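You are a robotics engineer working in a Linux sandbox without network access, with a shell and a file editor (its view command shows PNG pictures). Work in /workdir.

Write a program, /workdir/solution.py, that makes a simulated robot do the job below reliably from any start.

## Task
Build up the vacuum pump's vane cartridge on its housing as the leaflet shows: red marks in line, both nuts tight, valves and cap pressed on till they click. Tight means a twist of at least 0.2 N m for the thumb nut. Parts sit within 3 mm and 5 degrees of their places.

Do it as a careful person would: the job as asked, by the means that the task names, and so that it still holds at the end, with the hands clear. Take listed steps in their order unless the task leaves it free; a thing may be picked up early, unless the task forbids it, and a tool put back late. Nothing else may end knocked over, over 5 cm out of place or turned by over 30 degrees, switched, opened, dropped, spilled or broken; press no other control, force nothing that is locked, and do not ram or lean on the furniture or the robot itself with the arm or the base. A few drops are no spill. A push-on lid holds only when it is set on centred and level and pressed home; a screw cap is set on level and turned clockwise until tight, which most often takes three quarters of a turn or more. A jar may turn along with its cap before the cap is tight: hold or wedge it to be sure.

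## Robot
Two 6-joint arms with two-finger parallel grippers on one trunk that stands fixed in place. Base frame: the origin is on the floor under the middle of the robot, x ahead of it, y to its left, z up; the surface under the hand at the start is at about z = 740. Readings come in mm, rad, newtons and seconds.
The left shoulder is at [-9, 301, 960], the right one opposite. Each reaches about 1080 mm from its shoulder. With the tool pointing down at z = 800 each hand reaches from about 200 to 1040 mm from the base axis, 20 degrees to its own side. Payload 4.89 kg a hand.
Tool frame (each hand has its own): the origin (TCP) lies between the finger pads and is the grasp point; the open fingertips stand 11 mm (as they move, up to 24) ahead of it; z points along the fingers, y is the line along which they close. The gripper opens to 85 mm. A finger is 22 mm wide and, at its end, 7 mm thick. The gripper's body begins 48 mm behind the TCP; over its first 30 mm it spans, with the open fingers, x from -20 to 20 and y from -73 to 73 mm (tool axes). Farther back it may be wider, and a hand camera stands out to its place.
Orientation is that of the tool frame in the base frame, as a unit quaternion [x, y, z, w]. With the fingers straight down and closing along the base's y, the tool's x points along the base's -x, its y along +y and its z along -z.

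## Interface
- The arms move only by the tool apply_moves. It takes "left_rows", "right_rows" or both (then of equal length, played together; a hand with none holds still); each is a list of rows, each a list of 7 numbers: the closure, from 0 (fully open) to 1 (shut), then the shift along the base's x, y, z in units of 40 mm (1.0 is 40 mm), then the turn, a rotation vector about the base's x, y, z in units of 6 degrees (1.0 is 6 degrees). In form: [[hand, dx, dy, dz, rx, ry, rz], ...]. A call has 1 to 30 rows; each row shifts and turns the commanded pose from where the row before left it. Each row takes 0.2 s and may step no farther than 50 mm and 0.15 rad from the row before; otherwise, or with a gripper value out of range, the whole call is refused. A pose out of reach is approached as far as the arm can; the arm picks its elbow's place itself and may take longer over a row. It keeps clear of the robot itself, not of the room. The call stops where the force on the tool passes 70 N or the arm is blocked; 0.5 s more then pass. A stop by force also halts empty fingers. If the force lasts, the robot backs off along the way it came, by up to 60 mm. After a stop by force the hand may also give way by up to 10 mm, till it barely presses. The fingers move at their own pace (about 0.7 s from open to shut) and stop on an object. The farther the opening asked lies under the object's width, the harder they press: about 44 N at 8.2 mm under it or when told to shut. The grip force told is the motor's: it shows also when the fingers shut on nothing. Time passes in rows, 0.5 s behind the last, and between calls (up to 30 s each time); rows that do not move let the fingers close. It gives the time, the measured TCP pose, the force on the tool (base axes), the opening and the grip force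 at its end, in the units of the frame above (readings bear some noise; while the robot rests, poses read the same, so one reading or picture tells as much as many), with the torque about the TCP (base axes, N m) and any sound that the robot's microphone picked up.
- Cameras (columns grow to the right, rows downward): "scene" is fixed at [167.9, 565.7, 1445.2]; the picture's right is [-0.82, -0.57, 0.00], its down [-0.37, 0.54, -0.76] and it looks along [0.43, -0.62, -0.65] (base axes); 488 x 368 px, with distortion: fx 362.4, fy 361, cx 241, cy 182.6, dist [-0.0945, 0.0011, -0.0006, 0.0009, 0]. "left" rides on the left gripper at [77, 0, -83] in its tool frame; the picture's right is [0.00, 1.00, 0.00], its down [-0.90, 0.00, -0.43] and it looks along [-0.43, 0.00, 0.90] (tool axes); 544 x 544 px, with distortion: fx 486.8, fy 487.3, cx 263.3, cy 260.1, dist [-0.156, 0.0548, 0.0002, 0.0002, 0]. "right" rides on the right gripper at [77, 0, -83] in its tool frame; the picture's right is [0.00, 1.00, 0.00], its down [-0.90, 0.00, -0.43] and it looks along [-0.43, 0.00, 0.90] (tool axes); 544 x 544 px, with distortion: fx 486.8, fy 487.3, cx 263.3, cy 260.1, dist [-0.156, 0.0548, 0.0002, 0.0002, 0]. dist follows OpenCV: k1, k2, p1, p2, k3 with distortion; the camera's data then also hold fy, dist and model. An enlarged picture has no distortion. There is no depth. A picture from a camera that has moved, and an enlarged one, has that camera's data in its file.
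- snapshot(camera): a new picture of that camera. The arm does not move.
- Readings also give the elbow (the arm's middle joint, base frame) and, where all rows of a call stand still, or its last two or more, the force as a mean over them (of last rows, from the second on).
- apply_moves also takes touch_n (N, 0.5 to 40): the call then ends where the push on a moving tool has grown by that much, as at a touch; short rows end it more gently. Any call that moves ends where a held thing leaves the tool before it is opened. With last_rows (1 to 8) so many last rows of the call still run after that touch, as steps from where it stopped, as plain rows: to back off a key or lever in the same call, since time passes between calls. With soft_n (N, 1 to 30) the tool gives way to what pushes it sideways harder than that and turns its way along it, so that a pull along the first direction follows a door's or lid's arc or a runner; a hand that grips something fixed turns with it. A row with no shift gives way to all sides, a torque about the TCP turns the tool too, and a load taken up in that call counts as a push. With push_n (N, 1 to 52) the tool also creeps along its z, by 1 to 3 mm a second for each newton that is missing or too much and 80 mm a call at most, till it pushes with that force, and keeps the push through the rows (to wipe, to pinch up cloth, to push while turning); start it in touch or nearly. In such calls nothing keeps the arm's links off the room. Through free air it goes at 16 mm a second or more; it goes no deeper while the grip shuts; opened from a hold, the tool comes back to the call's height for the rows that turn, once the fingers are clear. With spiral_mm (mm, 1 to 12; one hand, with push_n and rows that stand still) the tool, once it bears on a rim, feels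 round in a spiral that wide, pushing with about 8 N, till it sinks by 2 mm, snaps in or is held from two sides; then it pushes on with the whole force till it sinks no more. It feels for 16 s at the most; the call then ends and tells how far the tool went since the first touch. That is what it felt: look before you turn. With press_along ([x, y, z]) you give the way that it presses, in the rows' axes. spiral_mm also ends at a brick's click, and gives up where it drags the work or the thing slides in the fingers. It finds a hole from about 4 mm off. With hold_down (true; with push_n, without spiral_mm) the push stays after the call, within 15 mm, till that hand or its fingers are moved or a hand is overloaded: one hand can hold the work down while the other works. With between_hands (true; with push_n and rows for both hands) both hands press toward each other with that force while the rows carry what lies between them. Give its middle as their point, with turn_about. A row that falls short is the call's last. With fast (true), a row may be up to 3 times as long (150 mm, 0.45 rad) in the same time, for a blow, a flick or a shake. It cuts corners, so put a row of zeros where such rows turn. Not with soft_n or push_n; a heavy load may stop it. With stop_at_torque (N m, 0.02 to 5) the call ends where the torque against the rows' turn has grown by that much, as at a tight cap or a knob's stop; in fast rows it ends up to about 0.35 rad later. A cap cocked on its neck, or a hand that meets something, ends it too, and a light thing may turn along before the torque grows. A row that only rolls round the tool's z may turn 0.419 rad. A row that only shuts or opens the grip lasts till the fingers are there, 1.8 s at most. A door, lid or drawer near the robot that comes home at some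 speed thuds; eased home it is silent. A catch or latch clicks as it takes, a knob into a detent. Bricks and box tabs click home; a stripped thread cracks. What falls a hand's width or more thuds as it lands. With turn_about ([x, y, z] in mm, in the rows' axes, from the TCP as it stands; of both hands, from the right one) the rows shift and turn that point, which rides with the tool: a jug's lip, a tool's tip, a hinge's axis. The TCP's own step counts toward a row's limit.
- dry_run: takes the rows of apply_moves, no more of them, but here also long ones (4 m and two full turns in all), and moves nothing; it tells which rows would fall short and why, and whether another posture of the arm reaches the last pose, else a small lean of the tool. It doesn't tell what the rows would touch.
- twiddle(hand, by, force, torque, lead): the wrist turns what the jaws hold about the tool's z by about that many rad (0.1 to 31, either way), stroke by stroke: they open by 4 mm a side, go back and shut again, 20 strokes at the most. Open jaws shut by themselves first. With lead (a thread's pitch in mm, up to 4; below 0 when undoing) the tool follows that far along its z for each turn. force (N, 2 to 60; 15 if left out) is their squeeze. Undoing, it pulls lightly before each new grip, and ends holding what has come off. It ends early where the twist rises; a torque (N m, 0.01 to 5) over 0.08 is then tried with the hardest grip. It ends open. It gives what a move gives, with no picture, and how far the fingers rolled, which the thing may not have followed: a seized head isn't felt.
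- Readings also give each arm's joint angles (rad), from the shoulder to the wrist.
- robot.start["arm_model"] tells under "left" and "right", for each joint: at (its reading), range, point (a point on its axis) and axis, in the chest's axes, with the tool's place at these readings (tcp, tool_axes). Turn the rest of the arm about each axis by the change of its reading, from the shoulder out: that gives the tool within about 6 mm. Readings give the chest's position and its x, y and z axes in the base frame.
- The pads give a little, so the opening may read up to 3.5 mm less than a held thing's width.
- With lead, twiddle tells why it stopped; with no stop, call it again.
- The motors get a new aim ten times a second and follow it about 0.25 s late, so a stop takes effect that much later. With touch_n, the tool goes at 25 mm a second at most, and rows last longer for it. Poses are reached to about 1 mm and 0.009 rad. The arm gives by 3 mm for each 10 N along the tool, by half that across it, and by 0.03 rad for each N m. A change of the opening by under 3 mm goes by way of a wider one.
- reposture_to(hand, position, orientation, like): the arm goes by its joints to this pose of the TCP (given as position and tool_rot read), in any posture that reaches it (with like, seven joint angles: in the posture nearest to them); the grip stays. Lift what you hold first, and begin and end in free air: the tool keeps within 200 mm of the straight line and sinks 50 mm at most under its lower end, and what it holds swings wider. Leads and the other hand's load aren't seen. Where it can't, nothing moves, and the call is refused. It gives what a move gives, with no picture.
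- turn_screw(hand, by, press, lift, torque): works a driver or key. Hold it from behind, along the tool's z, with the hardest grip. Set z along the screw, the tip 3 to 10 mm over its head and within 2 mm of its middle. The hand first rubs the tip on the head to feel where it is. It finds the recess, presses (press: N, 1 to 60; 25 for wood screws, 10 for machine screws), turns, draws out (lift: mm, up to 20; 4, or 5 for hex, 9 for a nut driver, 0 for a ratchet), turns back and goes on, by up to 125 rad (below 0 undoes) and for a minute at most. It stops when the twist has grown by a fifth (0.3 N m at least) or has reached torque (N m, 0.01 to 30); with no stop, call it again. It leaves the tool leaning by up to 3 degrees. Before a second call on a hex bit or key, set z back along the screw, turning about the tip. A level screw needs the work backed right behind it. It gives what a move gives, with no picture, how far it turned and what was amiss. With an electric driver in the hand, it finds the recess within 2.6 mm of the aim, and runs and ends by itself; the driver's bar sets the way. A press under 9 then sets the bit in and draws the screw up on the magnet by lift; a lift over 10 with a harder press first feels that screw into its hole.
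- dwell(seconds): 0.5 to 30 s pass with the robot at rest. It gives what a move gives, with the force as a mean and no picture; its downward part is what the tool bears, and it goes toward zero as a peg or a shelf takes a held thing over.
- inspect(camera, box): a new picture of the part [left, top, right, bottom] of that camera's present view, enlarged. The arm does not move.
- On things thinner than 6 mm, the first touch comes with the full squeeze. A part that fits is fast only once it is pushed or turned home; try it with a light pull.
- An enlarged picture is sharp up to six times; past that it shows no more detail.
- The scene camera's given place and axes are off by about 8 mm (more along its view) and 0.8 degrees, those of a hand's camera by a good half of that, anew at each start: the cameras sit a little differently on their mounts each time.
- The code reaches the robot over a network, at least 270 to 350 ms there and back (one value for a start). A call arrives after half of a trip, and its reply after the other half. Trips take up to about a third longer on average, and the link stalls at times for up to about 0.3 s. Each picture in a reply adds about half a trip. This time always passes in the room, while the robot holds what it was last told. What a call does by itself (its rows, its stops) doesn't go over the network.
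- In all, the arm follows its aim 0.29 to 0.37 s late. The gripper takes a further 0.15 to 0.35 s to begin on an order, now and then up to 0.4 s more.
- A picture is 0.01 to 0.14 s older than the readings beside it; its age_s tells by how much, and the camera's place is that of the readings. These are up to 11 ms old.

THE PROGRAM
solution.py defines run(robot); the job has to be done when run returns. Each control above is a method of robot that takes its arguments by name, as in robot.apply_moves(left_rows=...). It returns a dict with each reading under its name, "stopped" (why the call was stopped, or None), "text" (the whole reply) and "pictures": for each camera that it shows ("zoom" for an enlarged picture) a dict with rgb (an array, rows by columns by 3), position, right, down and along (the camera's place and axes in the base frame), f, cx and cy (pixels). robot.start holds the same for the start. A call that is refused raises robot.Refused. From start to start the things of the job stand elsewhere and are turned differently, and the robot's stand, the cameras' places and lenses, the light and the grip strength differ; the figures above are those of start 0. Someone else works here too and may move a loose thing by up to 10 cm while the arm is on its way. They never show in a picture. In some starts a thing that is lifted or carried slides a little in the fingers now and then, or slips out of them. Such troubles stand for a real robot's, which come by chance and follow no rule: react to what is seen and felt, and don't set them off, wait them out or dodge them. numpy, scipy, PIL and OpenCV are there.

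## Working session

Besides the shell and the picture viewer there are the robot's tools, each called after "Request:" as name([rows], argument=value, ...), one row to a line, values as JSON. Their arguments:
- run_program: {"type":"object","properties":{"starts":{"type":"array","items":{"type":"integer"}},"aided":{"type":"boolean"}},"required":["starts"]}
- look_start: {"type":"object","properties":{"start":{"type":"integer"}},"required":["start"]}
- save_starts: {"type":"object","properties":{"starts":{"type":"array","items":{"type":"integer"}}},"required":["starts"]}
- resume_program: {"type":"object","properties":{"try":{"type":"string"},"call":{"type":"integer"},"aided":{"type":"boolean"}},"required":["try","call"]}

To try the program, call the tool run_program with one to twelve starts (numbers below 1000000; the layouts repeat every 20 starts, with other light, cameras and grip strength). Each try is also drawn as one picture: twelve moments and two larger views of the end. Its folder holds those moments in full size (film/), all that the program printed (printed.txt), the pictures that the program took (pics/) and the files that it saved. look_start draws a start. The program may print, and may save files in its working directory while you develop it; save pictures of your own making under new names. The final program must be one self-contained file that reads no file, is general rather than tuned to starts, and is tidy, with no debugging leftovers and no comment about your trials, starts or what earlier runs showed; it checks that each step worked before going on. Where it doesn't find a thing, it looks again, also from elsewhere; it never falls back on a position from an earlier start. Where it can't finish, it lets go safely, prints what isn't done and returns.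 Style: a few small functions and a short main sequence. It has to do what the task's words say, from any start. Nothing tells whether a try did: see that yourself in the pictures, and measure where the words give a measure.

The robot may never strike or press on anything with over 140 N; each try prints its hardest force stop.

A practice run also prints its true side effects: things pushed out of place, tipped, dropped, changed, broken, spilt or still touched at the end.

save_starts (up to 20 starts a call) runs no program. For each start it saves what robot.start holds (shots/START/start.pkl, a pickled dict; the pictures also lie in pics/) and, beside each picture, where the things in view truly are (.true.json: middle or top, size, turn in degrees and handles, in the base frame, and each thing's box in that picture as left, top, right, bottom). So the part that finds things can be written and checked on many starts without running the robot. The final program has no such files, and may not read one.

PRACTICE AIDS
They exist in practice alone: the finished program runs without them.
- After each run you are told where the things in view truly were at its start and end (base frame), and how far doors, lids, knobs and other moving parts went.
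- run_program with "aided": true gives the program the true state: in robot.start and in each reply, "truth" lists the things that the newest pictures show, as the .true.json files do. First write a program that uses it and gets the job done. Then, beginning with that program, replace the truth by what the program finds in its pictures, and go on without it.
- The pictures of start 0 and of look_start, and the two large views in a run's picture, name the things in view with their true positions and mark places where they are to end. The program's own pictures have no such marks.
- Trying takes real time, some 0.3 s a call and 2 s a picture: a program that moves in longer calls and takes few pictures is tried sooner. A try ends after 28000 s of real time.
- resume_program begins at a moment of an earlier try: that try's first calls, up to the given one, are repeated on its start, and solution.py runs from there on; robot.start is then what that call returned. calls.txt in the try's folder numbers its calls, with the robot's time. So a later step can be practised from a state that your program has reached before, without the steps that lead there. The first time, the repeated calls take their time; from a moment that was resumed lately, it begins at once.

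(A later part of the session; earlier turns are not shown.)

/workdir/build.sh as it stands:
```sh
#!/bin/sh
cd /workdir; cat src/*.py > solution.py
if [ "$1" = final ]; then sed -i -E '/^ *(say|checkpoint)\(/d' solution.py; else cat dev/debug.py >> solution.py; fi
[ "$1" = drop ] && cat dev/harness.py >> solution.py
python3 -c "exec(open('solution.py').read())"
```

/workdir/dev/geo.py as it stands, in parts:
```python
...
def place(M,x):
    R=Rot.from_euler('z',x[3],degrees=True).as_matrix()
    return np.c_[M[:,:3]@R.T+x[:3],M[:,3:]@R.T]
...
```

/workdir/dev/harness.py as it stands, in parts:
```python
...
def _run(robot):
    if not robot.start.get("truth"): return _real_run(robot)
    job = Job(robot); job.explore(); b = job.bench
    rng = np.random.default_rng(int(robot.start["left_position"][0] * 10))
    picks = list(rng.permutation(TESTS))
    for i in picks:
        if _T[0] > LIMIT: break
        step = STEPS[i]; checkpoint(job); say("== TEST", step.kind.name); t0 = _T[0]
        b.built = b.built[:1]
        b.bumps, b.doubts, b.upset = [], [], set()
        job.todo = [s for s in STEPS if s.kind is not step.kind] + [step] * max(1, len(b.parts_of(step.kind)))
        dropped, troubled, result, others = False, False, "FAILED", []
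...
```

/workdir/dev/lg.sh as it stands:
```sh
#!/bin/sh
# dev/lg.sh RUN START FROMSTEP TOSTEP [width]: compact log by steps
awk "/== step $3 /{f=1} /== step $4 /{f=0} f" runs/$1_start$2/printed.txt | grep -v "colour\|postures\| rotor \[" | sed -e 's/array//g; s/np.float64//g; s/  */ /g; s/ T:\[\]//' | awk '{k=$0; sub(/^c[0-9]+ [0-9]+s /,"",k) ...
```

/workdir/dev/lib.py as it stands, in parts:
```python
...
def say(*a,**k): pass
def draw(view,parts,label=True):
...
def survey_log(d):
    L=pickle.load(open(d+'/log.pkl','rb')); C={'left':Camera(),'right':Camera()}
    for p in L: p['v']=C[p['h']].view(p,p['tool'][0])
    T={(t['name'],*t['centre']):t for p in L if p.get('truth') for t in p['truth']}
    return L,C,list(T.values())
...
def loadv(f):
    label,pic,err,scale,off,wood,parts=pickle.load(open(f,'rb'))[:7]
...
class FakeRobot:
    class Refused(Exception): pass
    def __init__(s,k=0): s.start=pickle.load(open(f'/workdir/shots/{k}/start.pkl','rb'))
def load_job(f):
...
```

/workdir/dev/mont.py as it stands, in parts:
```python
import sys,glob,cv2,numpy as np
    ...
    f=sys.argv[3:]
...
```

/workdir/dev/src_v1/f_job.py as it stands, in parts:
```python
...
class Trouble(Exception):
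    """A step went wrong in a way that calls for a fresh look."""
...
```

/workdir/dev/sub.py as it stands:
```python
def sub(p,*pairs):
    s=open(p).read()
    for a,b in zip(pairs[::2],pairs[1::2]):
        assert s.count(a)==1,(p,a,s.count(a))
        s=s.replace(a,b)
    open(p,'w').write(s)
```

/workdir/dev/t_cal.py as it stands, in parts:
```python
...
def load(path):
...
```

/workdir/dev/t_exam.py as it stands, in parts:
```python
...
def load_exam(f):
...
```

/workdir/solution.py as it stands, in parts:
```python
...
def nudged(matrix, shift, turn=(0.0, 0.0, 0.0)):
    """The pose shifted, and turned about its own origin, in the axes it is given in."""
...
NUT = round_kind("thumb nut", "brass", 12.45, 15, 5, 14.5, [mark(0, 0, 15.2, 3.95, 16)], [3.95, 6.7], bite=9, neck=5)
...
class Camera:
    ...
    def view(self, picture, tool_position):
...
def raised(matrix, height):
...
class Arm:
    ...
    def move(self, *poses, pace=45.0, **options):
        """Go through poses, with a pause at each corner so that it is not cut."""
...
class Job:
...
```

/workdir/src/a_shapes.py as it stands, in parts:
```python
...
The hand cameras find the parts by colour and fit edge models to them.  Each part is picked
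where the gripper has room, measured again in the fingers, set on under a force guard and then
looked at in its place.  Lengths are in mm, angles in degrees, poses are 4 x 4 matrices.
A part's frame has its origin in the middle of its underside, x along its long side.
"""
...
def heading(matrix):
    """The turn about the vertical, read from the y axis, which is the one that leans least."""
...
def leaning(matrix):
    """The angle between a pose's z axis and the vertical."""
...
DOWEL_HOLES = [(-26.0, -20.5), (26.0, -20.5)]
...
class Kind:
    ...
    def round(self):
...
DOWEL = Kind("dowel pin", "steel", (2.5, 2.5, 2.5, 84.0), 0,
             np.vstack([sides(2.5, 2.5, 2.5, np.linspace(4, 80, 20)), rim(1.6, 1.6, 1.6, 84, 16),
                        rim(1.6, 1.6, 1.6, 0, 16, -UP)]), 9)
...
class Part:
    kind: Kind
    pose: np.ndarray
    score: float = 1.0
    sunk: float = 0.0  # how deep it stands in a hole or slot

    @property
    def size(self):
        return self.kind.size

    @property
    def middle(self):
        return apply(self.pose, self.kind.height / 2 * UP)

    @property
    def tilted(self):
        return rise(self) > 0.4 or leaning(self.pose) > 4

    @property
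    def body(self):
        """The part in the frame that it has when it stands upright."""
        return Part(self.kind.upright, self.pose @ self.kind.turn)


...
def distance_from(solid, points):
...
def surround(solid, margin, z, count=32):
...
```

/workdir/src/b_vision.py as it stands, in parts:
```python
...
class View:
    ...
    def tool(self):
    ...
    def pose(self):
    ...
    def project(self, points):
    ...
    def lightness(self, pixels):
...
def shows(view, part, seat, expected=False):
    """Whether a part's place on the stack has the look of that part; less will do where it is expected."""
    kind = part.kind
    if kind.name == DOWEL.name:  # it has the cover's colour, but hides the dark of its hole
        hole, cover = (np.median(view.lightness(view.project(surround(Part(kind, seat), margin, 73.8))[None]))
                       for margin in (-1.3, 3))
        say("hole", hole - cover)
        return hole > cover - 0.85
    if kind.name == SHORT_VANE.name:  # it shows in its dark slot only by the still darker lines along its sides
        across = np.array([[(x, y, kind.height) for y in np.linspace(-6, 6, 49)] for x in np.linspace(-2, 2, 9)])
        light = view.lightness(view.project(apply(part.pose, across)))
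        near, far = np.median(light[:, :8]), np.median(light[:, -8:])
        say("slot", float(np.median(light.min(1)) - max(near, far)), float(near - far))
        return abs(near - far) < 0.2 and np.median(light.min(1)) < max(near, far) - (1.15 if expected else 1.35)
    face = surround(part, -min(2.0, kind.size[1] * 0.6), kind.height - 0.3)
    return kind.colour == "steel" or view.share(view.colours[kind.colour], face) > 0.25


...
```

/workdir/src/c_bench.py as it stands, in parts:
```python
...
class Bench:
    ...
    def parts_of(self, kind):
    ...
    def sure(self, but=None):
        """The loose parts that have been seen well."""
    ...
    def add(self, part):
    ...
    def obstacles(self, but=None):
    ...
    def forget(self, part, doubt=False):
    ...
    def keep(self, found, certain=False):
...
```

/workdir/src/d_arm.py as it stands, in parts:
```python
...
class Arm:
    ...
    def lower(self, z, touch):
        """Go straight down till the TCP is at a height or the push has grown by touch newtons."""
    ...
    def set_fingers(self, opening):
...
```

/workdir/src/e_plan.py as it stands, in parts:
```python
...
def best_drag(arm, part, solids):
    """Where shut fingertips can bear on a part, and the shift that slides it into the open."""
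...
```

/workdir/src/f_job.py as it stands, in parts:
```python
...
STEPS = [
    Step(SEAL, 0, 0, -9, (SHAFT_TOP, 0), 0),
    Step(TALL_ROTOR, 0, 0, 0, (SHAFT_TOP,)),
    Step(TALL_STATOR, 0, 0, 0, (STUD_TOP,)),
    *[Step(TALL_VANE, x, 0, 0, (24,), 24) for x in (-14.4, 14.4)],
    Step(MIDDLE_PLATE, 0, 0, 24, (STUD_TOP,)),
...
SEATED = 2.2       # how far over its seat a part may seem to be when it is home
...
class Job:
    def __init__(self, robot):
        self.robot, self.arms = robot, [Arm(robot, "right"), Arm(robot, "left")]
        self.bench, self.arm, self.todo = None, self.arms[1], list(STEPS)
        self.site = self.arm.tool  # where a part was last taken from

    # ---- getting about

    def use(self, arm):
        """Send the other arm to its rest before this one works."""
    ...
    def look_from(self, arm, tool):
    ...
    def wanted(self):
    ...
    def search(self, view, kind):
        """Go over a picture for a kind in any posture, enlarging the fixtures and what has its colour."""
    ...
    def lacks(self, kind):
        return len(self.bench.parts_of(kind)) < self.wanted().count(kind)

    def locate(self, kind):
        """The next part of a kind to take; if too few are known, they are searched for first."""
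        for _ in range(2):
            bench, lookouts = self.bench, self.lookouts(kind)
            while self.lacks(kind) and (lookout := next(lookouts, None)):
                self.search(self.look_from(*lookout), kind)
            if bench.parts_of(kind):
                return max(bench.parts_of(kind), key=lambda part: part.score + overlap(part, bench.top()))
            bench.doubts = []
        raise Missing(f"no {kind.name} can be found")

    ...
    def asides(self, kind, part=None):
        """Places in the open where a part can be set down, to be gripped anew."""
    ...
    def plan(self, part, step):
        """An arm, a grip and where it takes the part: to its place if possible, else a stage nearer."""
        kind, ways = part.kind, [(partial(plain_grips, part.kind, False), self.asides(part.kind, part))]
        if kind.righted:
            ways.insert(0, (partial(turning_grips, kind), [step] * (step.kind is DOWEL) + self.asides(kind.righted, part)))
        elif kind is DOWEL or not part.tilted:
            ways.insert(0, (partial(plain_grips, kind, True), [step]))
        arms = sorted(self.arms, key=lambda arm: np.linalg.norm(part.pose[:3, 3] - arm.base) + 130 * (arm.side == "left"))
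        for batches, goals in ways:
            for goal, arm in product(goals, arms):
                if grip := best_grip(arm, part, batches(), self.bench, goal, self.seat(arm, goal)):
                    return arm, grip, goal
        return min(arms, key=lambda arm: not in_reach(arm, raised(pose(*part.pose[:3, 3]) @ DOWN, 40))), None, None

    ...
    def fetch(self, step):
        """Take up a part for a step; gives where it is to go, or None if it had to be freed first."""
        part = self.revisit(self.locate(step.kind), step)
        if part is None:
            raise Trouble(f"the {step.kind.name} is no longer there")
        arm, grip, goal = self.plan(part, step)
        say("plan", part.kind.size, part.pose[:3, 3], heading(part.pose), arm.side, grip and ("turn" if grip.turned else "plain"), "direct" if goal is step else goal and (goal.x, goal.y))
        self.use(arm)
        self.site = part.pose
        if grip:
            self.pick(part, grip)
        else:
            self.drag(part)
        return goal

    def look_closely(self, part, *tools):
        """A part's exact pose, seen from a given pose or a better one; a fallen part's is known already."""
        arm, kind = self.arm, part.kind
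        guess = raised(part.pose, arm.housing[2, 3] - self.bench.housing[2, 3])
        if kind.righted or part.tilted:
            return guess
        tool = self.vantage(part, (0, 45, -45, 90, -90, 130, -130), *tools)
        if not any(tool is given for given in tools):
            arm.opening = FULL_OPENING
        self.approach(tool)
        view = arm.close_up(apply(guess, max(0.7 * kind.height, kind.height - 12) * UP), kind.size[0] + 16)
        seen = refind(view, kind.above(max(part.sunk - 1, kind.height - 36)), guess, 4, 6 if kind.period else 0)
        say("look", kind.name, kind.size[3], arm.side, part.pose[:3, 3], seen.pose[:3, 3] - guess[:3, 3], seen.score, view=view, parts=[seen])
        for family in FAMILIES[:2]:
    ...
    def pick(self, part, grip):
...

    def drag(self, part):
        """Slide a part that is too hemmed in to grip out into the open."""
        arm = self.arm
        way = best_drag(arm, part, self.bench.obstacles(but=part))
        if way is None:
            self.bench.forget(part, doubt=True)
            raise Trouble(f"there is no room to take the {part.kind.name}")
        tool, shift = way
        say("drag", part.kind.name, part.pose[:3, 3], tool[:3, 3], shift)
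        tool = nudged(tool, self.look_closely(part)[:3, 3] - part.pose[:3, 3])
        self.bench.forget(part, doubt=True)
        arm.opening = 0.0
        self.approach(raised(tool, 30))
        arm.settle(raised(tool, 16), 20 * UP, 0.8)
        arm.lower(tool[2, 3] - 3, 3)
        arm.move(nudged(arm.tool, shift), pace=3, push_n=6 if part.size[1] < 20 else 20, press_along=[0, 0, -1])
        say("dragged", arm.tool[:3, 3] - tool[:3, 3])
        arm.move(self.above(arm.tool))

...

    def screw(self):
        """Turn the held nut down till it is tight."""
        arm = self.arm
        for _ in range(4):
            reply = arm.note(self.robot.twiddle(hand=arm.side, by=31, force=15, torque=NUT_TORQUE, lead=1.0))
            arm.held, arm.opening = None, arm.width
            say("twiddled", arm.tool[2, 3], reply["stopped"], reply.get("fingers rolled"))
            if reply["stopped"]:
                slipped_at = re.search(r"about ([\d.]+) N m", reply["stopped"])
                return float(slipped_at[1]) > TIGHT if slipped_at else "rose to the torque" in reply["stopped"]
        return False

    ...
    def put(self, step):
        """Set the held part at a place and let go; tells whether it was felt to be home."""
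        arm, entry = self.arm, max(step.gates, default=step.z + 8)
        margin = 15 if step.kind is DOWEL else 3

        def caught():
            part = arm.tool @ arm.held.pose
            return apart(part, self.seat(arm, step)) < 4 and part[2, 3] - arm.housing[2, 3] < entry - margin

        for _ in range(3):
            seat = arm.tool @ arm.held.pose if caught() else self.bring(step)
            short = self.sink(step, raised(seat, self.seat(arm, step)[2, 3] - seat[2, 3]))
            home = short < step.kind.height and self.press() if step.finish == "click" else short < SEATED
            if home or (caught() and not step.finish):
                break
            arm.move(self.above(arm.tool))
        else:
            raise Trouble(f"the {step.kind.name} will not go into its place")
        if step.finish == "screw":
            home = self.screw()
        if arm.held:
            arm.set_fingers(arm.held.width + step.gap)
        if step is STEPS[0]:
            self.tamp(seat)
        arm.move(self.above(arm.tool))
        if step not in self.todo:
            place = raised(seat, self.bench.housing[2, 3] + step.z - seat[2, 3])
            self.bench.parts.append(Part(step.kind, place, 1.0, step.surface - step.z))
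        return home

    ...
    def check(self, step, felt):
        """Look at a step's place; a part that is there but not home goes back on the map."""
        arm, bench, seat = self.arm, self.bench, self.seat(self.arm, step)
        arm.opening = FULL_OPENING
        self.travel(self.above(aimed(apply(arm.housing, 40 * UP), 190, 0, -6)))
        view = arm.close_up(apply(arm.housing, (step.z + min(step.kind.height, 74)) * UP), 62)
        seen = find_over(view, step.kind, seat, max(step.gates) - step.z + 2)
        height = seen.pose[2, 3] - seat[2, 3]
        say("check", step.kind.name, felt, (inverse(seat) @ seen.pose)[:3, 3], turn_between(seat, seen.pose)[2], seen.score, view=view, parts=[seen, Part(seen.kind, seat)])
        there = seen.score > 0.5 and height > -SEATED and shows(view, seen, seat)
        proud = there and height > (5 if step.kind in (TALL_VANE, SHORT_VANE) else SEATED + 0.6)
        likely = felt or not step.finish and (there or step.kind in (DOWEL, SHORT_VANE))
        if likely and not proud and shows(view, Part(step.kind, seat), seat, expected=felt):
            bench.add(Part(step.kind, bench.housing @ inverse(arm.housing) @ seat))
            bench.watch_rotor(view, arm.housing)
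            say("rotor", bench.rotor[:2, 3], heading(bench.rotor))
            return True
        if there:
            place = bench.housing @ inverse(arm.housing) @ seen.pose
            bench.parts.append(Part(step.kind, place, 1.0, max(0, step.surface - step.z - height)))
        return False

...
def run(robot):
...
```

View /tmp/a.png

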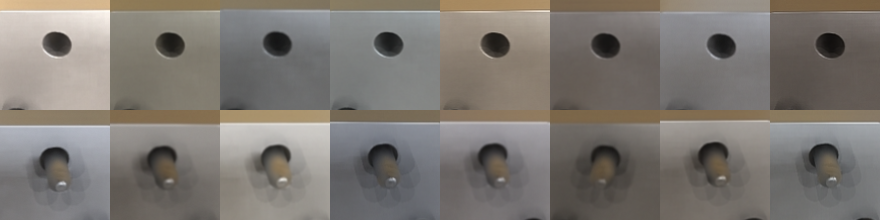

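```bash
cd /workdir && export OMP_NUM_THREADS=1 OPENBLAS_NUM_THREADS=1; cat > /tmp/t.py <<'E'
exec(open('/workdir/dev/lib.py').read())
import subprocess
L=subprocess.run(r"grep 'check dowel\|check end cover' runs/01[5-9]_*/printed.txt",shell=True,capture_output=True,text=True).stdout.splitlines()
rows=[]
for l in L:
    d=l.split('/printed')[0]; n=int(re.search(r'\[v(\d+)\]',l)[1])
    lab,v,P=loadv(f'{d}/v{n:03d}.pkl'); seat=P[1].pose
    if 'cover' in l:
        if 'True' not in l: continue
        seats=[(seat@pose(x,y,-61.8),0) for x,y in DOWEL_HOLES]
    else: seats=[(seat,1)]
    for seat,truth in seats:
        pin=Part(DOWEL,seat)
        hole,cover=(np.median(v.lightness(v.project(surround(pin,m,73.8))[None])) for m in (-1.3,3))
        top=v.lightness(v.project(np.array([surround(pin,m,83) for m in (-2,-1,0,1)])))
        rows.append((truth,hole-cover,np.ptp(np.percentile(top,[3,97])),top.std(),hole-cover+3*top.std(),hole-cover+np.ptp(top)))
R=np.array(rows)
for t in (0,1): print(t); print(np.percentile(R[R[:,0]==t,1:],[0,2,10,50,90,98,100],axis=0).T.round(3).tolist())
E
python3 /tmp/t.py | sed 's/\], \[/\n/g'
```

```text
0
[[-1.75, -1.734, -1.681, -1.452, -1.316, -1.256, -1.206
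0.141, 0.205, 0.31, 0.701, 0.982, 1.067, 1.165
0.089, 0.102, 0.123, 0.177, 0.265, 0.306, 0.319
-1.287, -1.174, -1.132, -0.95, -0.719, -0.599, -0.503
-0.66, -0.612, -0.556, -0.332, -0.006, 0.124, 0.132]]
1
[[-1.003, -0.755, -0.557, -0.392, -0.171, -0.121, -0.069
0.332, 0.34, 0.455, 0.602, 0.82, 0.849, 0.866
0.082, 0.086, 0.113, 0.146, 0.188, 0.194, 0.197
-0.622, -0.343, -0.195, 0.082, 0.232, 0.265, 0.292
-0.117, -0.024, 0.109, 0.375, 0.547, 0.625, 0.665]]
```

```bash
cd /workdir && export OMP_NUM_THREADS=1 OPENBLAS_NUM_THREADS=1; python3 - <<'E'
s=open('/tmp/t.py').read()
s=s[:s.index("        top=v.light")]+'''        rows.append([truth]+[np.median(v.lightness(v.project(surround(pin,m,z))[None]))-cover for m,z in C])
R=np.array(rows)
for k,c in enumerate(C): print(c,np.sort(R[R[:,0]==0,k+1])[-3:],np.sort(R[R[:,0]==1,k+1])[:3])
'''
s=s.replace("rows=[]","rows=[]; C=[(m,z) for m in (-1.3,-1.9) for z in (73.8,75,76,77,78,79)]")
exec(s)
E
```

```text
(-1.3, 73.8) [-1.26 -1.26 -1.21] [-1.   -0.76 -0.73]
(-1.3, 75) [-1.09 -1.03 -1.02] [-0.78 -0.58 -0.54]
(-1.3, 76) [-0.87 -0.78 -0.75] [-0.62 -0.46 -0.44]
(-1.3, 77) [-0.67 -0.58 -0.58] [-0.5  -0.4  -0.38]
(-1.3, 78) [-0.23 -0.16 -0.13] [-0.42 -0.39 -0.38]
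(-1.3, 79) [-0.03 -0.02 -0.02] [-0.41 -0.39 -0.39]
(-1.9, 73.8) [-1.3  -1.3  -1.26] [-0.91 -0.67 -0.63]
(-1.9, 75) [-1.19 -1.14 -1.13] [-0.69 -0.49 -0.47]
(-1.9, 76) [-0.96 -0.88 -0.83] [-0.54 -0.39 -0.39]
(-1.9, 77) [-0.71 -0.63 -0.63] [-0.43 -0.37 -0.35]
(-1.9, 78) [-0.39 -0.35 -0.3 ] [-0.38 -0.37 -0.37]
(-1.9, 79) [-0.02 -0.02  0.01] [-0.38 -0.38 -0.37]
```

```bash
cd /workdir && export OMP_NUM_THREADS=1 OPENBLAS_NUM_THREADS=1; python3 - <<'E'
exec(open('dev/sub.py').read())
sub('src/b_vision.py', '''surround(Part(kind, seat), margin, 73.8))[None]))
                       for margin in (-1.3, 3))''', '''surround(Part(kind, seat), margin, z))[None]))
                       for margin, z in ((-1.9, 75), (3, 73.8)))''',
    "return hole > cover - 0.85", "return hole > cover - (1.05 if expected else 0.9)")
sub('src/a_shapes.py', "# how deep it stands in a hole or slot", "# how deep it stands in a hole or slot; a trace, if a stud keeps it upright")
sub('src/f_job.py',
'''        self.site = self.arm.tool  # where a part was last taken from
''', '''        self.site = self.arm.tool  # where a part was last taken from
        self.combed = set()        # the kinds that the whole bench has been searched for in vain
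''',
'''        return len(self.bench.parts_of(kind)) < self.wanted().count(kind)
''', '''        return len(self.bench.parts_of(kind)) < (1 if kind in self.combed else self.wanted().count(kind))
''',
'''                self.search(self.look_from(*lookout), kind)
''', '''                self.search(self.look_from(*lookout), kind)
            if self.lacks(kind):
                self.combed.add(kind)
''',
'''    def screw(self):
        """Turn the held nut down till it is tight."""
        arm = self.arm
''', '''    def screw(self, slid):
        """Turn the held nut down till it is tight; one that has slid in the fingers is gripped anew."""
        arm = self.arm
        if slid > SEATED:
            arm.set_fingers(arm.held.width + 8)
            arm.lower(arm.tool[2, 3] - slid, 5)
''',
'''(caught() and not step.finish):''', '''(caught() and step.finish != "click"):''',
'''home = self.screw()''', '''home = self.screw(short)''',
'''max(0, step.surface - step.z - height)''', '''max(0.1, step.surface - step.z - height)''')
E
grep -n "sunk" src/*.py | cut -c1-190; cat dev/t_exam.py | head -20; dev/lg.sh 019 173 8 10 150 | head -70
```

```text
src/a_shapes.py:268:    sunk: float = 0.0  # how deep it stands in a hole or slot; a trace, if a stud keeps it upright
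src/c_bench.py:106:        return standing_out(self.obstacles(but=part), part.pose[2, 3] + part.sunk)
src/c_bench.py:131:        points = np.vstack([surround(part, -1, z, 8) for z in (part.sunk + 2, part.size[3])])
src/e_plan.py:180:        grips = [grip for grip in grips if in_reach(arm, grip.tool(part.pose)) and grip.lift(part.sunk) < 0.6]
src/f_job.py:245:        if (step.kind in self.bench.upset or part.score < 0.7) and not part.sunk:
src/f_job.py:280:        seen = refind(view, kind.above(max(part.sunk - 1, kind.height - 36)), guess, 4, 6 if kind.period else 0)
exec(open('/workdir/dev/lib.py').read())
import re as _re
def load_exam(f):
    e=pickle.load(open(f,'rb')); d=f.rsplit('/',1)[0]
    j=load_job(sorted(glob.glob(d+'/state_*.pkl'))[0])
    vars(j.bench).update({k:_unpack(v) for k,v in e['bench'].items()})
    part=j.bench.parts[e['index']] if e['index'] is not None else _unpack(e['part'])
    views=[]
    for pic,err,sc,off,wood in e['views']:
        c=Camera(); c.error,c.scale,c.offset,c.wood=err,sc,np.r_[off,0,0,0][:6],wood; views.append(View(pic,c))
    return j,part,e['radius'],_unpack(e['seen']),e['truth'],views
def near_truth(truth,p):
    ts=[t for t in truth or [] if np.linalg.norm(np.array(t['centre'])-p)<30 and not any(w in t['name'] for w in ('rack','housing','leaflet','pump'))]
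    return sorted(ts,key=lambda t:np.linalg.norm(np.array(t['centre'])-p))
if __name__=='__main__':
  for f in sorted(glob.glob('/workdir/runs/'+sys.argv[1]+'/e*.pkl')):
    if len(sys.argv)>2 and not _re.search(sys.argv[2],f): continue
    j,part,radius,seen,truth,views=load_exam(f)
    if len(sys.argv)>4 and sys.argv[4] not in part.kind.name: continue
    if 'redo' in sys.argv: seen=j.bench.make_out(views,part.kind.upright,part.middle,radius,part)
c210 486s == step 8 short vane 
c217 504s examined short vane [700.69 12.75 747.76] 8 15.60 [701.26 14.64 747.76] 0 1.00 [e217]
c217 504s plan (6.25, 1.95, 0.5, 15.6) [701.26 14.64 739.96] -9.61 right plain ((0.0), (-120.0)) 
c219 526s look short vane 15.60 right [701.26 14.64 739.96] [ 0.11 -1.23 0. ] 0.70 [v17]
c223 533s gripped 12.70 free 0 room 4.06 grip [-7.33 -0. 33.01] 12 25.50 slip [ 0.32 -0.16 -0.51] 
c224 540s ! apply_moves stopped in row 27 (right hand): the held thing left the tool; the commanded pose is now the measured one [('heard', 'thud')] 
the short vane has left the fingers
c224 540s recover [583.3 -63.9 916.1] 2.70 
c228 545s search short vane [((6.25, 1.95, 0.5, 15.6), ([ 499., -404., 740.]), 0.62)] [] [v18]
c231 552s search short vane [((6.25, 1.95, 0.5, 15.6), ([ 499., -404., 740.]), 0.62)] [[790.0, -16.0, 745.0]] [v20]
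c238 567s examined short vane [789.72 -16.08 744.96] 11.12 10 [788.97 -21.14 744.96] 0 1.12 [e238]
c240 581s search short vane [((6.25, 1.95, 0.5, 15.6), ([ 499., -404., 740.]), 0.62)] [[699.0, -128.0, 745.0]] [v21]
c242 581s search short vane [((6.25, 1.95, 0.5, 15.6), ([ 499., -404., 740.]), 0.62)] [v22]
c244 592s search short vane [((6.25, 1.95, 0.5, 15.6), ([ 499., -404., 740.]), 0.62)] [[579.0, -295.0, 745.0]] [v23]
c251 606s examined short vane [ 579.62 -295.96 744.96] 11.12 3.90 [ 578.12 -301.57 741.91] 0 1.08 [e251]
c257 632s examined short vane [ 578.12 -301.57 741.91] 8 3.90 [ 578.26 -301.65 741.91] 0 1.08 [e257]
c257 632s plan (7.8, 6.25, 0.5, 3.9) [ 578.26 -301.65 739.96] 4.40 right turn ((0.0), (-120.0)) 
c261 654s gripped 2.10 free 0 room 3.60 grip [-8.2 0. 28.72] 55 25.50 slip [ 0.54 -0.41 0.14] 
the fingers missed the short vane
c261 654s recover [ 597.5 -299.7 762.9] 2.10 
c265 662s search short vane [((6.25, 1.95, 0.5, 15.6), ([ 499., -404., 740.]), 0.63)] [[573.0, -301.0, 745.0]] [v24]
c272 677s examined short vane [ 572.98 -300.52 744.96] 11.12 3.90 [ 574.33 -300.26 741.91] 0 1.06 [e272]
c278 704s examined short vane [ 574.33 -300.26 741.91] 8 3.90 [ 574.13 -300.19 741.91] 0 0.99 [e278]
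c278 704s plan (7.8, 6.25, 0.5, 3.9) [ 574.13 -300.19 739.96] 29.94 right turn ((0.0), (-120.0)) 
c283 732s gripped 12.80 free 0 room 6.00 grip [-8.2 0. 28.72] 55 25.50 slip [ 0.43 1.29 -0.12] 
c284 734s ! apply_moves stopped in row 6 (right hand): the held thing left the tool; the commanded pose is now the measured one [('heard', 'thud')] 
the short vane has left the fingers
c284 734s recover [ 556.4 -307.4 901.8] 3.20 
c288 744s search short vane [((6.25, 1.95, 0.5, 15.6), ([ 500., -404., 740.]), 0.62)] [[699.0, -326.0, 745.0]] [v25]
c295 759s examined short vane [ 699.56 -326.53 744.96] 11.12 3.90 [ 703.59 -330.43 741.91] 0 0.91 [e295]
c301 785s examined short vane [ 703.59 -330.43 741.91] 8 3.90 [ 703.24 -330.5 741.91] 0 0.90 [e301]
c301 785s plan (7.8, 6.25, 0.5, 3.9) [ 703.24 -330.5 739.96] 83.60 right None None 
there is no room to take the short vane
c301 785s recover [ 702.6 -352.5 905.8] 85.30 
c305 822s search short vane [((6.25, 1.95, 0.5, 15.6), ([ 500., -404., 740.]), 0.62)] [[702.0, -328.0, 745.0], [642.0, -389.0, 745.0], [722.0, -338.0,
c314 839s examined short vane [ 702.87 -328.43 744.96] 11.12 3.90 [ 703.79 -330.25 741.91] 0 0.87 [e314]
c320 865s examined short vane [ 703.79 -330.25 741.91] 8 3.90 [ 703.6 -330.29 741.91] 0 0.91 [e320]
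c320 865s plan (7.8, 6.25, 0.5, 3.9) [ 703.6 -330.29 739.96] -96.94 right None None 
there is no room to take the short vane
c320 865s recover [ 703.6 -351.9 906.1] 85.30 
c324 902s search short vane [((6.25, 1.95, 0.5, 15.6), ([ 500., -404., 740.]), 0.62)] [[641.0, -389.0, 745.0]] [v27]
c327 906s search short vane [((6.25, 1.95, 0.5, 15.6), ([ 500., -404., 740.]), 0.62)] [] [v28]
c329 912s search short vane [((6.25, 1.95, 0.5, 15.6), ([ 500., -404., 740.]), 0.62)] [[772.0, -126.0, 745.0], [724.0, -340.0, 745.0], [692.0, -359.0,
c339 931s examined short vane [ 772.84 -125.76 744.96] 11.12 10 [ 773.01 -124.75 744.96] 0 1.11 [e339]
c341 949s search short vane [((6.25, 1.95, 0.5, 15.6), ([ 500., -404., 740.]), 0.62)] [] [v30]
c347 963s search short vane [((6.25, 1.95, 0.5, 15.6), ([ 500., -404., 740.]), 0.62)] [[725.0, -129.0, 745.0], [789.0, -22.0, 745.0]] [v34]
c355 981s examined short vane [788.9 -21.84 744.96] 11.12 10 [789.2 -21.04 744.96] 0 1.12 [e355]
c357 1000s search short vane [((6.25, 1.95, 0.5, 15.6), ([ 500., -404., 740.]), 0.62)] [] [v35]
c364 1017s search short vane [((6.25, 1.95, 0.5, 15.6), ([ 499., -404., 740.]), 0.89)] [] [v40]
c366 1022s search short vane [((6.25, 1.95, 0.5, 15.6), ([ 499., -404., 740.]), 0.75), ((6.25, 1.95, 0.5, 15.6), ([ 565., -261., 740.]), 0.6)] [] [v41
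c372 1035s examined short vane [ 499.18 -404.14 747.76] 8 15.60 [ 499.31 -403.79 747.76] 0 0.89 [e372]
c372 1035s plan (6.25, 1.95, 0.5, 15.6) [ 499.31 -403.79 739.96] 160.99 right plain direct 
c374 1054s look short vane 15.60 right [ 499.31 -403.79 739.96] [ 0.46 -0.22 0. ] 0.86 [v42]
c378 1061s gripped 3.90 free 0 room 6.00 grip [-5. -0. 31.11] 0 16.90 slip [ 0.02 -0.01 -0.57] 
c383 1073s off by [ 0.21 0.32 -0.11] [0.08 0.08 0.12] 
c384 1075s lowered -0.64 
c388 1082s check short vane True [ 0.36 0.12 -0.24] 0.91 0.76 [v43]
c388 1082s slot -1.96 -0.03 
c388 1082s slot -2.06 -0.03 
c388 1082s == step 9 short vane 
c394 1097s examined short vane [ 564.61 -260.72 747.76] 8 3.90 [ 561.47 -252.14 753.91] 0 0.00 [e394]
the short vane is no longer there
c394 1097s recover [ 565.6 -280.8 905.8] 84.90 
c398 1115s search short vane [] [[699.0, -327.0, 745.0]] [v44]
c405 1131s examined short vane [ 699.62 -327.07 744.96] 11.12 3.90 [ 703.57 -330.52 741.91] 0 0.87 [e405]
c411 1157s examined short vane [ 703.57 -330.52 741.91] 8 3.90 [ 703.61 -330.33 741.91] 0 0.87 [e411]
c411 1157s plan (7.8, 6.25, 0.5, 3.9) [ 703.61 -330.33 739.96] -97.02 right None None 
there is no room to take the short vane
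c411 1157s recover [ 704.4 -351.3 908. ] 84.90 
c415 1194s search short vane [] [[702.0, -328.0, 745.0], [643.0, -389.0, 745.0]] [v45]
```

```bash
cd /workdir && export OMP_NUM_THREADS=1 OPENBLAS_NUM_THREADS=1; python3 - <<'E'
exec(open('dev/sub.py').read())
sub('src/f_job.py',
'''        kind, ways = part.kind, [(partial(plain_grips, part.kind, False), self.asides(part.kind, part))]
        if kind.righted:
            ways.insert(0, (partial(turning_grips, kind), [step] * (step.kind is DOWEL) + self.asides(kind.righted, part)))
        elif kind is DOWEL or not part.tilted:
            ways.insert(0, (partial(plain_grips, kind, True), [step]))
''', '''        kind, places = part.kind, [step] * (part.kind.upright is step.kind)
        ways = [(partial(plain_grips, kind, False), self.asides(kind, part))]
        if kind.righted:
            ways.insert(0, (partial(turning_grips, kind), places * (step.kind is DOWEL) + self.asides(kind.righted, part)))
        elif kind is DOWEL or not part.tilted:
            ways.insert(0, (partial(plain_grips, kind, True), places))
''',
'''        arm, grip, goal = self.plan(part, step)
        say("plan", part.kind.size, part.pose[:3, 3], heading(part.pose), arm.side, grip and ("turn" if grip.turned else "plain"), "direct" if goal is step else goal and (goal.x, goal.y))
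        self.use(arm)
        self.site = part.pose
        if grip:
            self.pick(part, grip)
        else:
            self.drag(part)
        return goal
''', '''        arm, grip, goal = self.plan(part, step)
        way = None if grip else best_drag(arm, part, self.bench.obstacles(but=part))
        if not grip and not way:
            part = self.hindrance(part, step)
            arm, grip, goal = self.plan(part, step)
        say("plan", part.kind.size, part.pose[:3, 3], heading(part.pose), arm.side, grip and ("turn" if grip.turned else "plain"), "direct" if goal is step else goal and (goal.x, goal.y))
        self.use(arm)
        self.site = part.pose
        if grip:
            self.pick(part, grip)
        else:
            self.drag(part, *way)
        return goal

    def hindrance(self, part, step):
        """The nearest loose part that hems another in and can itself be moved aside."""
        gaps = {other: distance_from(other, part.middle) - part.size[0] for other in self.bench.sure(but=part)}
        for other in sorted(gaps, key=gaps.get):
            if gaps[other] < 40 and not other.sunk and self.plan(other, step)[1]:
                return other
        self.bench.forget(part, doubt=True)
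        raise Trouble(f"there is no room to take the {part.kind.name}")
''',
'''    def drag(self, part):
        """Slide a part that is too hemmed in to grip out into the open."""
        arm = self.arm
        way = best_drag(arm, part, self.bench.obstacles(but=part))
        if way is None:
            self.bench.forget(part, doubt=True)
            raise Trouble(f"there is no room to take the {part.kind.name}")
        tool, shift = way
''', '''    def drag(self, part, tool, shift):
        """Slide a part that is too hemmed in to grip out into the open."""
        arm = self.arm
''',
'''"""Take up a part for a step; gives where it is to go, or None if it had to be freed first."""''',
'''"""Take up a part for a step, or one in its way; gives where that is to go, or None if it was dragged."""''')
E
cat > /tmp/t.py <<'E'
import sys,os
src=open('/workdir/dev/t_exam.py').read().split("if __name__")[0]; exec(src)
j,part,radius,seen,truth,views=load_exam('runs/019_start173/e0301.pkl'); b=j.bench
b.forget(part); b.keep([seen]); step=STEPS[8]
for k in range(3):
    t0=time.time(); arm,grip,goal=j.plan(seen,step); way=None if grip else best_drag(arm,seen,b.obstacles(but=seen))
    print(arm.side,grip and (grip.width,leaning(grip.pose),bool(grip.turned)),way and (way[0][:3,3],way[1]),time.time()-t0)
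    if grip or way: break
    o=j.hindrance(seen,step); print('move',o.kind.name,o.pose[:3,3],j.plan(o,step)[2].x); b.forget(o)
print(b.rack.pose[:3,3],distance_from(b.rack,seen.middle))
cv2.imwrite('/tmp/a.png',np.hstack([cv2.resize(draw(v,[seen],False),(360,360)) for v in views]))
E
python3 /tmp/t.py
```

```text
right None None 5.45242714881897
move thumb nut [ 687.07 -343.87  739.96] -15.0
right (np.float64(15.600000000000001), np.float64(0.0), False) None 0.2829008102416992
[ 746.11 -259.4   739.96] 8.858288403193455
```

View /tmp/a.png

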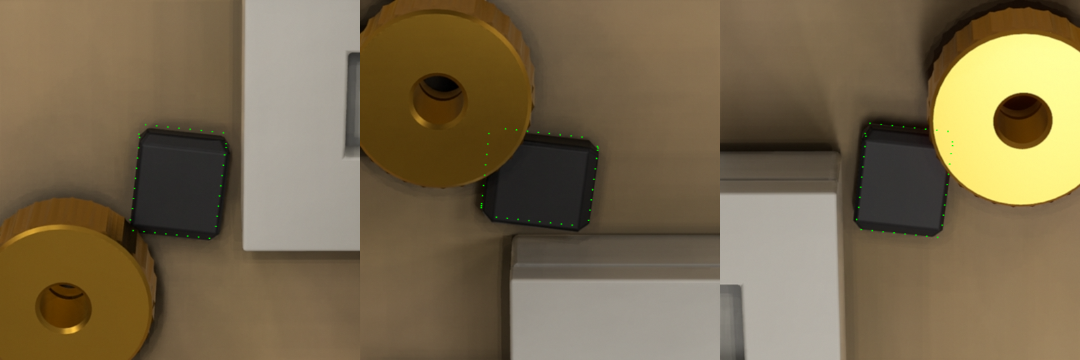

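```bash
cd /workdir && export OMP_NUM_THREADS=1 OPENBLAS_NUM_THREADS=1; python3 - <<'E'
exec(open('dev/sub.py').read())
sub('src/a_shapes.py', '''where the gripper has room, measured again in the fingers, set on under a force guard and then
looked at in its place.  Lengths are in mm, angles in degrees, poses are 4 x 4 matrices.
''', '''where the gripper has room, set on under a force guard and then looked at in its place.  A part
that has been moved or dropped is searched for, and stood up again if it has fallen over.

Lengths are in mm, angles in degrees, poses are 4 x 4 matrices.
''')
import pickle
for k in (160, 0, 1001, 1): print(pickle.load(open(f'shots/{k}/start.pkl','rb'))['left_position'])
E
cat dev/t_mock.py | head -50; time python3 dev/t_mock.py 9 | tail -5 | cut -c1-200
```

```text
[559.6, 31.8, 1051.6]
[473.7, 24.4, 1116.0]
[543.3, 138.5, 1060.2]
[593.1, 273.6, 1110.7]
exec(open('/workdir/dev/lib.py').read())
def say(*a,**k):
    if VERB: print(f'{R.t:.0f}s',*a)
VERB=len(sys.argv)>2
class Mock(FakeRobot):
    def __init__(s,k):
        super().__init__(k); s.t=0; s.n=0; s.T={}; s.w={'left':85.3,'right':85.3}; s.obj=0
        for h in s.w:
            s.T[h]=pose(*s.start[h+'_position']); s.T[h][:3,:3]=Rotation.from_quat(s.start[h+'_tool_rot']).as_matrix()
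    def rep(s,text='',stopped=None):
        r={'text':text,'stopped':stopped,'t':s.t}; s.n+=1
        for h in s.w: r[h+'_position']=s.T[h][:3,3].copy(); r[h+'_tool_rot']=Rotation.from_matrix(s.T[h][:3,:3]).as_quat(); r[h+'_width']=s.w[h]
        return r
    def apply_moves(s,left_rows=None,right_rows=None,**o):
        h='left' if left_rows else 'right'; rows=left_rows or right_rows
        assert 0<len(rows)<=30
        for r in rows:
            assert np.linalg.norm(r[1:4])*40<=50.01 and np.radians(np.linalg.norm(r[4:])*6)<=.15 and 0<=r[0]<=1,r
            s.T[h]=nudged(s.T[h],np.array(r[1:4])*40,np.array(r[4:])*6)
            w=85.3*(1-r[0]); s.w[h]=max(w,s.obj-1) 
            if w>s.obj>0 and s.closed: s.obj=0
            s.closed=w<s.obj
            s.t+=max(.2,np.linalg.norm(r[1:4])*40/25*('touch_n' in o))
        s.t+=.95
        assert o.get('touch_n',1)<=40; return s.rep()|({'heard':'snap'} if o.get('touch_n',0)>20 else {})
    def pic(s,h):
        c=s.T[h]@MOUNT; s.t+=.6
        return dict(rgb=np.zeros((544,544,3),np.uint8),f=486.,cx=272.,cy=272.,position=c[:3,3],right=c[:3,0],down=c[:3,1],along=c[:3,2])
    def snapshot(s,camera): return {'pictures':{camera:s.pic(camera)}}
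    def inspect(s,camera,box): assert box[0]>=0 and box[2]<=544; return {'pictures':{'zoom':s.pic(camera)}}
    def twiddle(s,hand,**k): s.t+=50; s.obj=0; s.w[hand]=33; return s.rep('','the twist at the wrist rose to the torque asked for')
k=sys.argv[1]; d=glob.glob(f'runs/00[78]_start{k}')[0]
V,T,H=calibrated_log(d); R=Mock(k); R.closed=False
j=Job(R); j.bench=b=Bench(H,V)
for a in j.arms: a.housing=H
for v in V: b.observe(v,j.wanted())
for v in calibrated_log(d,True): b.search_top(v,b.flange,[SHORT_VANE])
shows=lambda *a,**k:True; identify=lambda v,f,g:Part(f[0],g,.8)
Bench.observe=Bench.search_top=Bench.watch_rotor=lambda *a:None
refind=lambda v,k,g,*a:Part(k,g,.8); fit=lambda v,k,g,*a:Part(k,g,.8); find_over=lambda v,k,g,*a:Part(k,g,.8)
Job.examine=lambda s,p,r:(print("examine",p.kind.name,round(p.score,2)),p)[1]
_pick=Job.pick
def pick(s,part,grip): R.obj=grip.width; R.closed=False; _pick(s,part,grip)
Job.pick=pick
t0=time.time()
for st in STEPS:
    t=R.t;n=R.n;c=time.time(); j.complete(j.todo[0]); j.todo.pop(0); print(st.kind.name,j.arm.side,f'{R.t-t:.0f}s',R.n-n,f'cpu {time.time()-c:.1f}')
j.withdraw(); print(R.t,R.n)Traceback (most recent call last):
  File "/workdir/dev/t_mock.py", line 33, in <module>
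    V,T,H=calibrated_log(d); R=Mock(k); R.closed=False
          ~~~~~~~~~~~~~~^^^
  File "<string>", line 21, in calibrated_log
  File "<string>", line 17, in survey_log
  File "/workdir/src/b_vision.py", line 129, in view
    rows = np.c_[np.eye(3), tool[:3, :3], (view.given - tool)[:3, 3]]
                            ~~~~^^^^^^^^
TypeError: list indices must be integers or slices, not tuple

real	0m0.281s
user	0m0.238s
sys	0m0.044s
```

```bash
cd /workdir && export OMP_NUM_THREADS=1 OPENBLAS_NUM_THREADS=1; python3 - <<'E'
exec(open('dev/sub.py').read())
sub('dev/lib.py', "C[p['h']].view(p,p['tool'][0])", "C[p['h']].view(p,nudged(pose(*p['tool'][0]),0,Rotation.from_quat(p['tool'][1]).as_rotvec(degrees=True)))")
E
time python3 dev/t_mock.py 9 | tail -5 | cut -c1-200
cat > dev/nut_harness.py <<'E'

# ---- dev only: on one start, hold the first nut 3.8 mm low and leave the second one unturned once
_plain_run = _run
def _run(robot):
    if np.linalg.norm(np.subtract(robot.start["left_position"], [559.6, 31.8, 1051.6])) < 1.5:
        _pick, _screw, n = Job.pick, Job.screw, [0, 0]
        def pick(self, part, grip):
            _pick(self, part, grip)
            if part.kind is NUT and self.todo[0].kind is NUT and not n[0]:
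                n[0] = 1; arm, held = self.arm, self.arm.held
                arm.set_fingers(grip.opened); arm.move(raised(arm.tool, 3.8)); arm.set_fingers(grip.width - 10); arm.held = held
                say("HARNESS slid", arm.width)
        def screw(self, slid):
            if len(self.todo) == 4 and not n[1]:
                n[1] = 1; say("HARNESS not turned"); return False
            return _screw(self, slid)
        Job.pick, Job.screw = pick, screw
    _plain_run(robot)
E
./build.sh && cat dev/nut_harness.py >> solution.py && python3 -c "exec(open('solution.py').read())" && rm -rf dev/src_v8 && cp -r src dev/src_v8 && df -h /workdir | tail -1
```

```text
thumb nut right 73s 11 cpu 0.1
bearing cap right 28s 12 cpu 0.1
exhaust valve right 24s 12 cpu 1.7
exhaust valve right 27s 12 cpu 4.0
698.7500000000035 243
/dev/vda        252G  9.7G   72G  12% /
real	0m16.304s
user	0m16.012s
sys	0m0.328s
```

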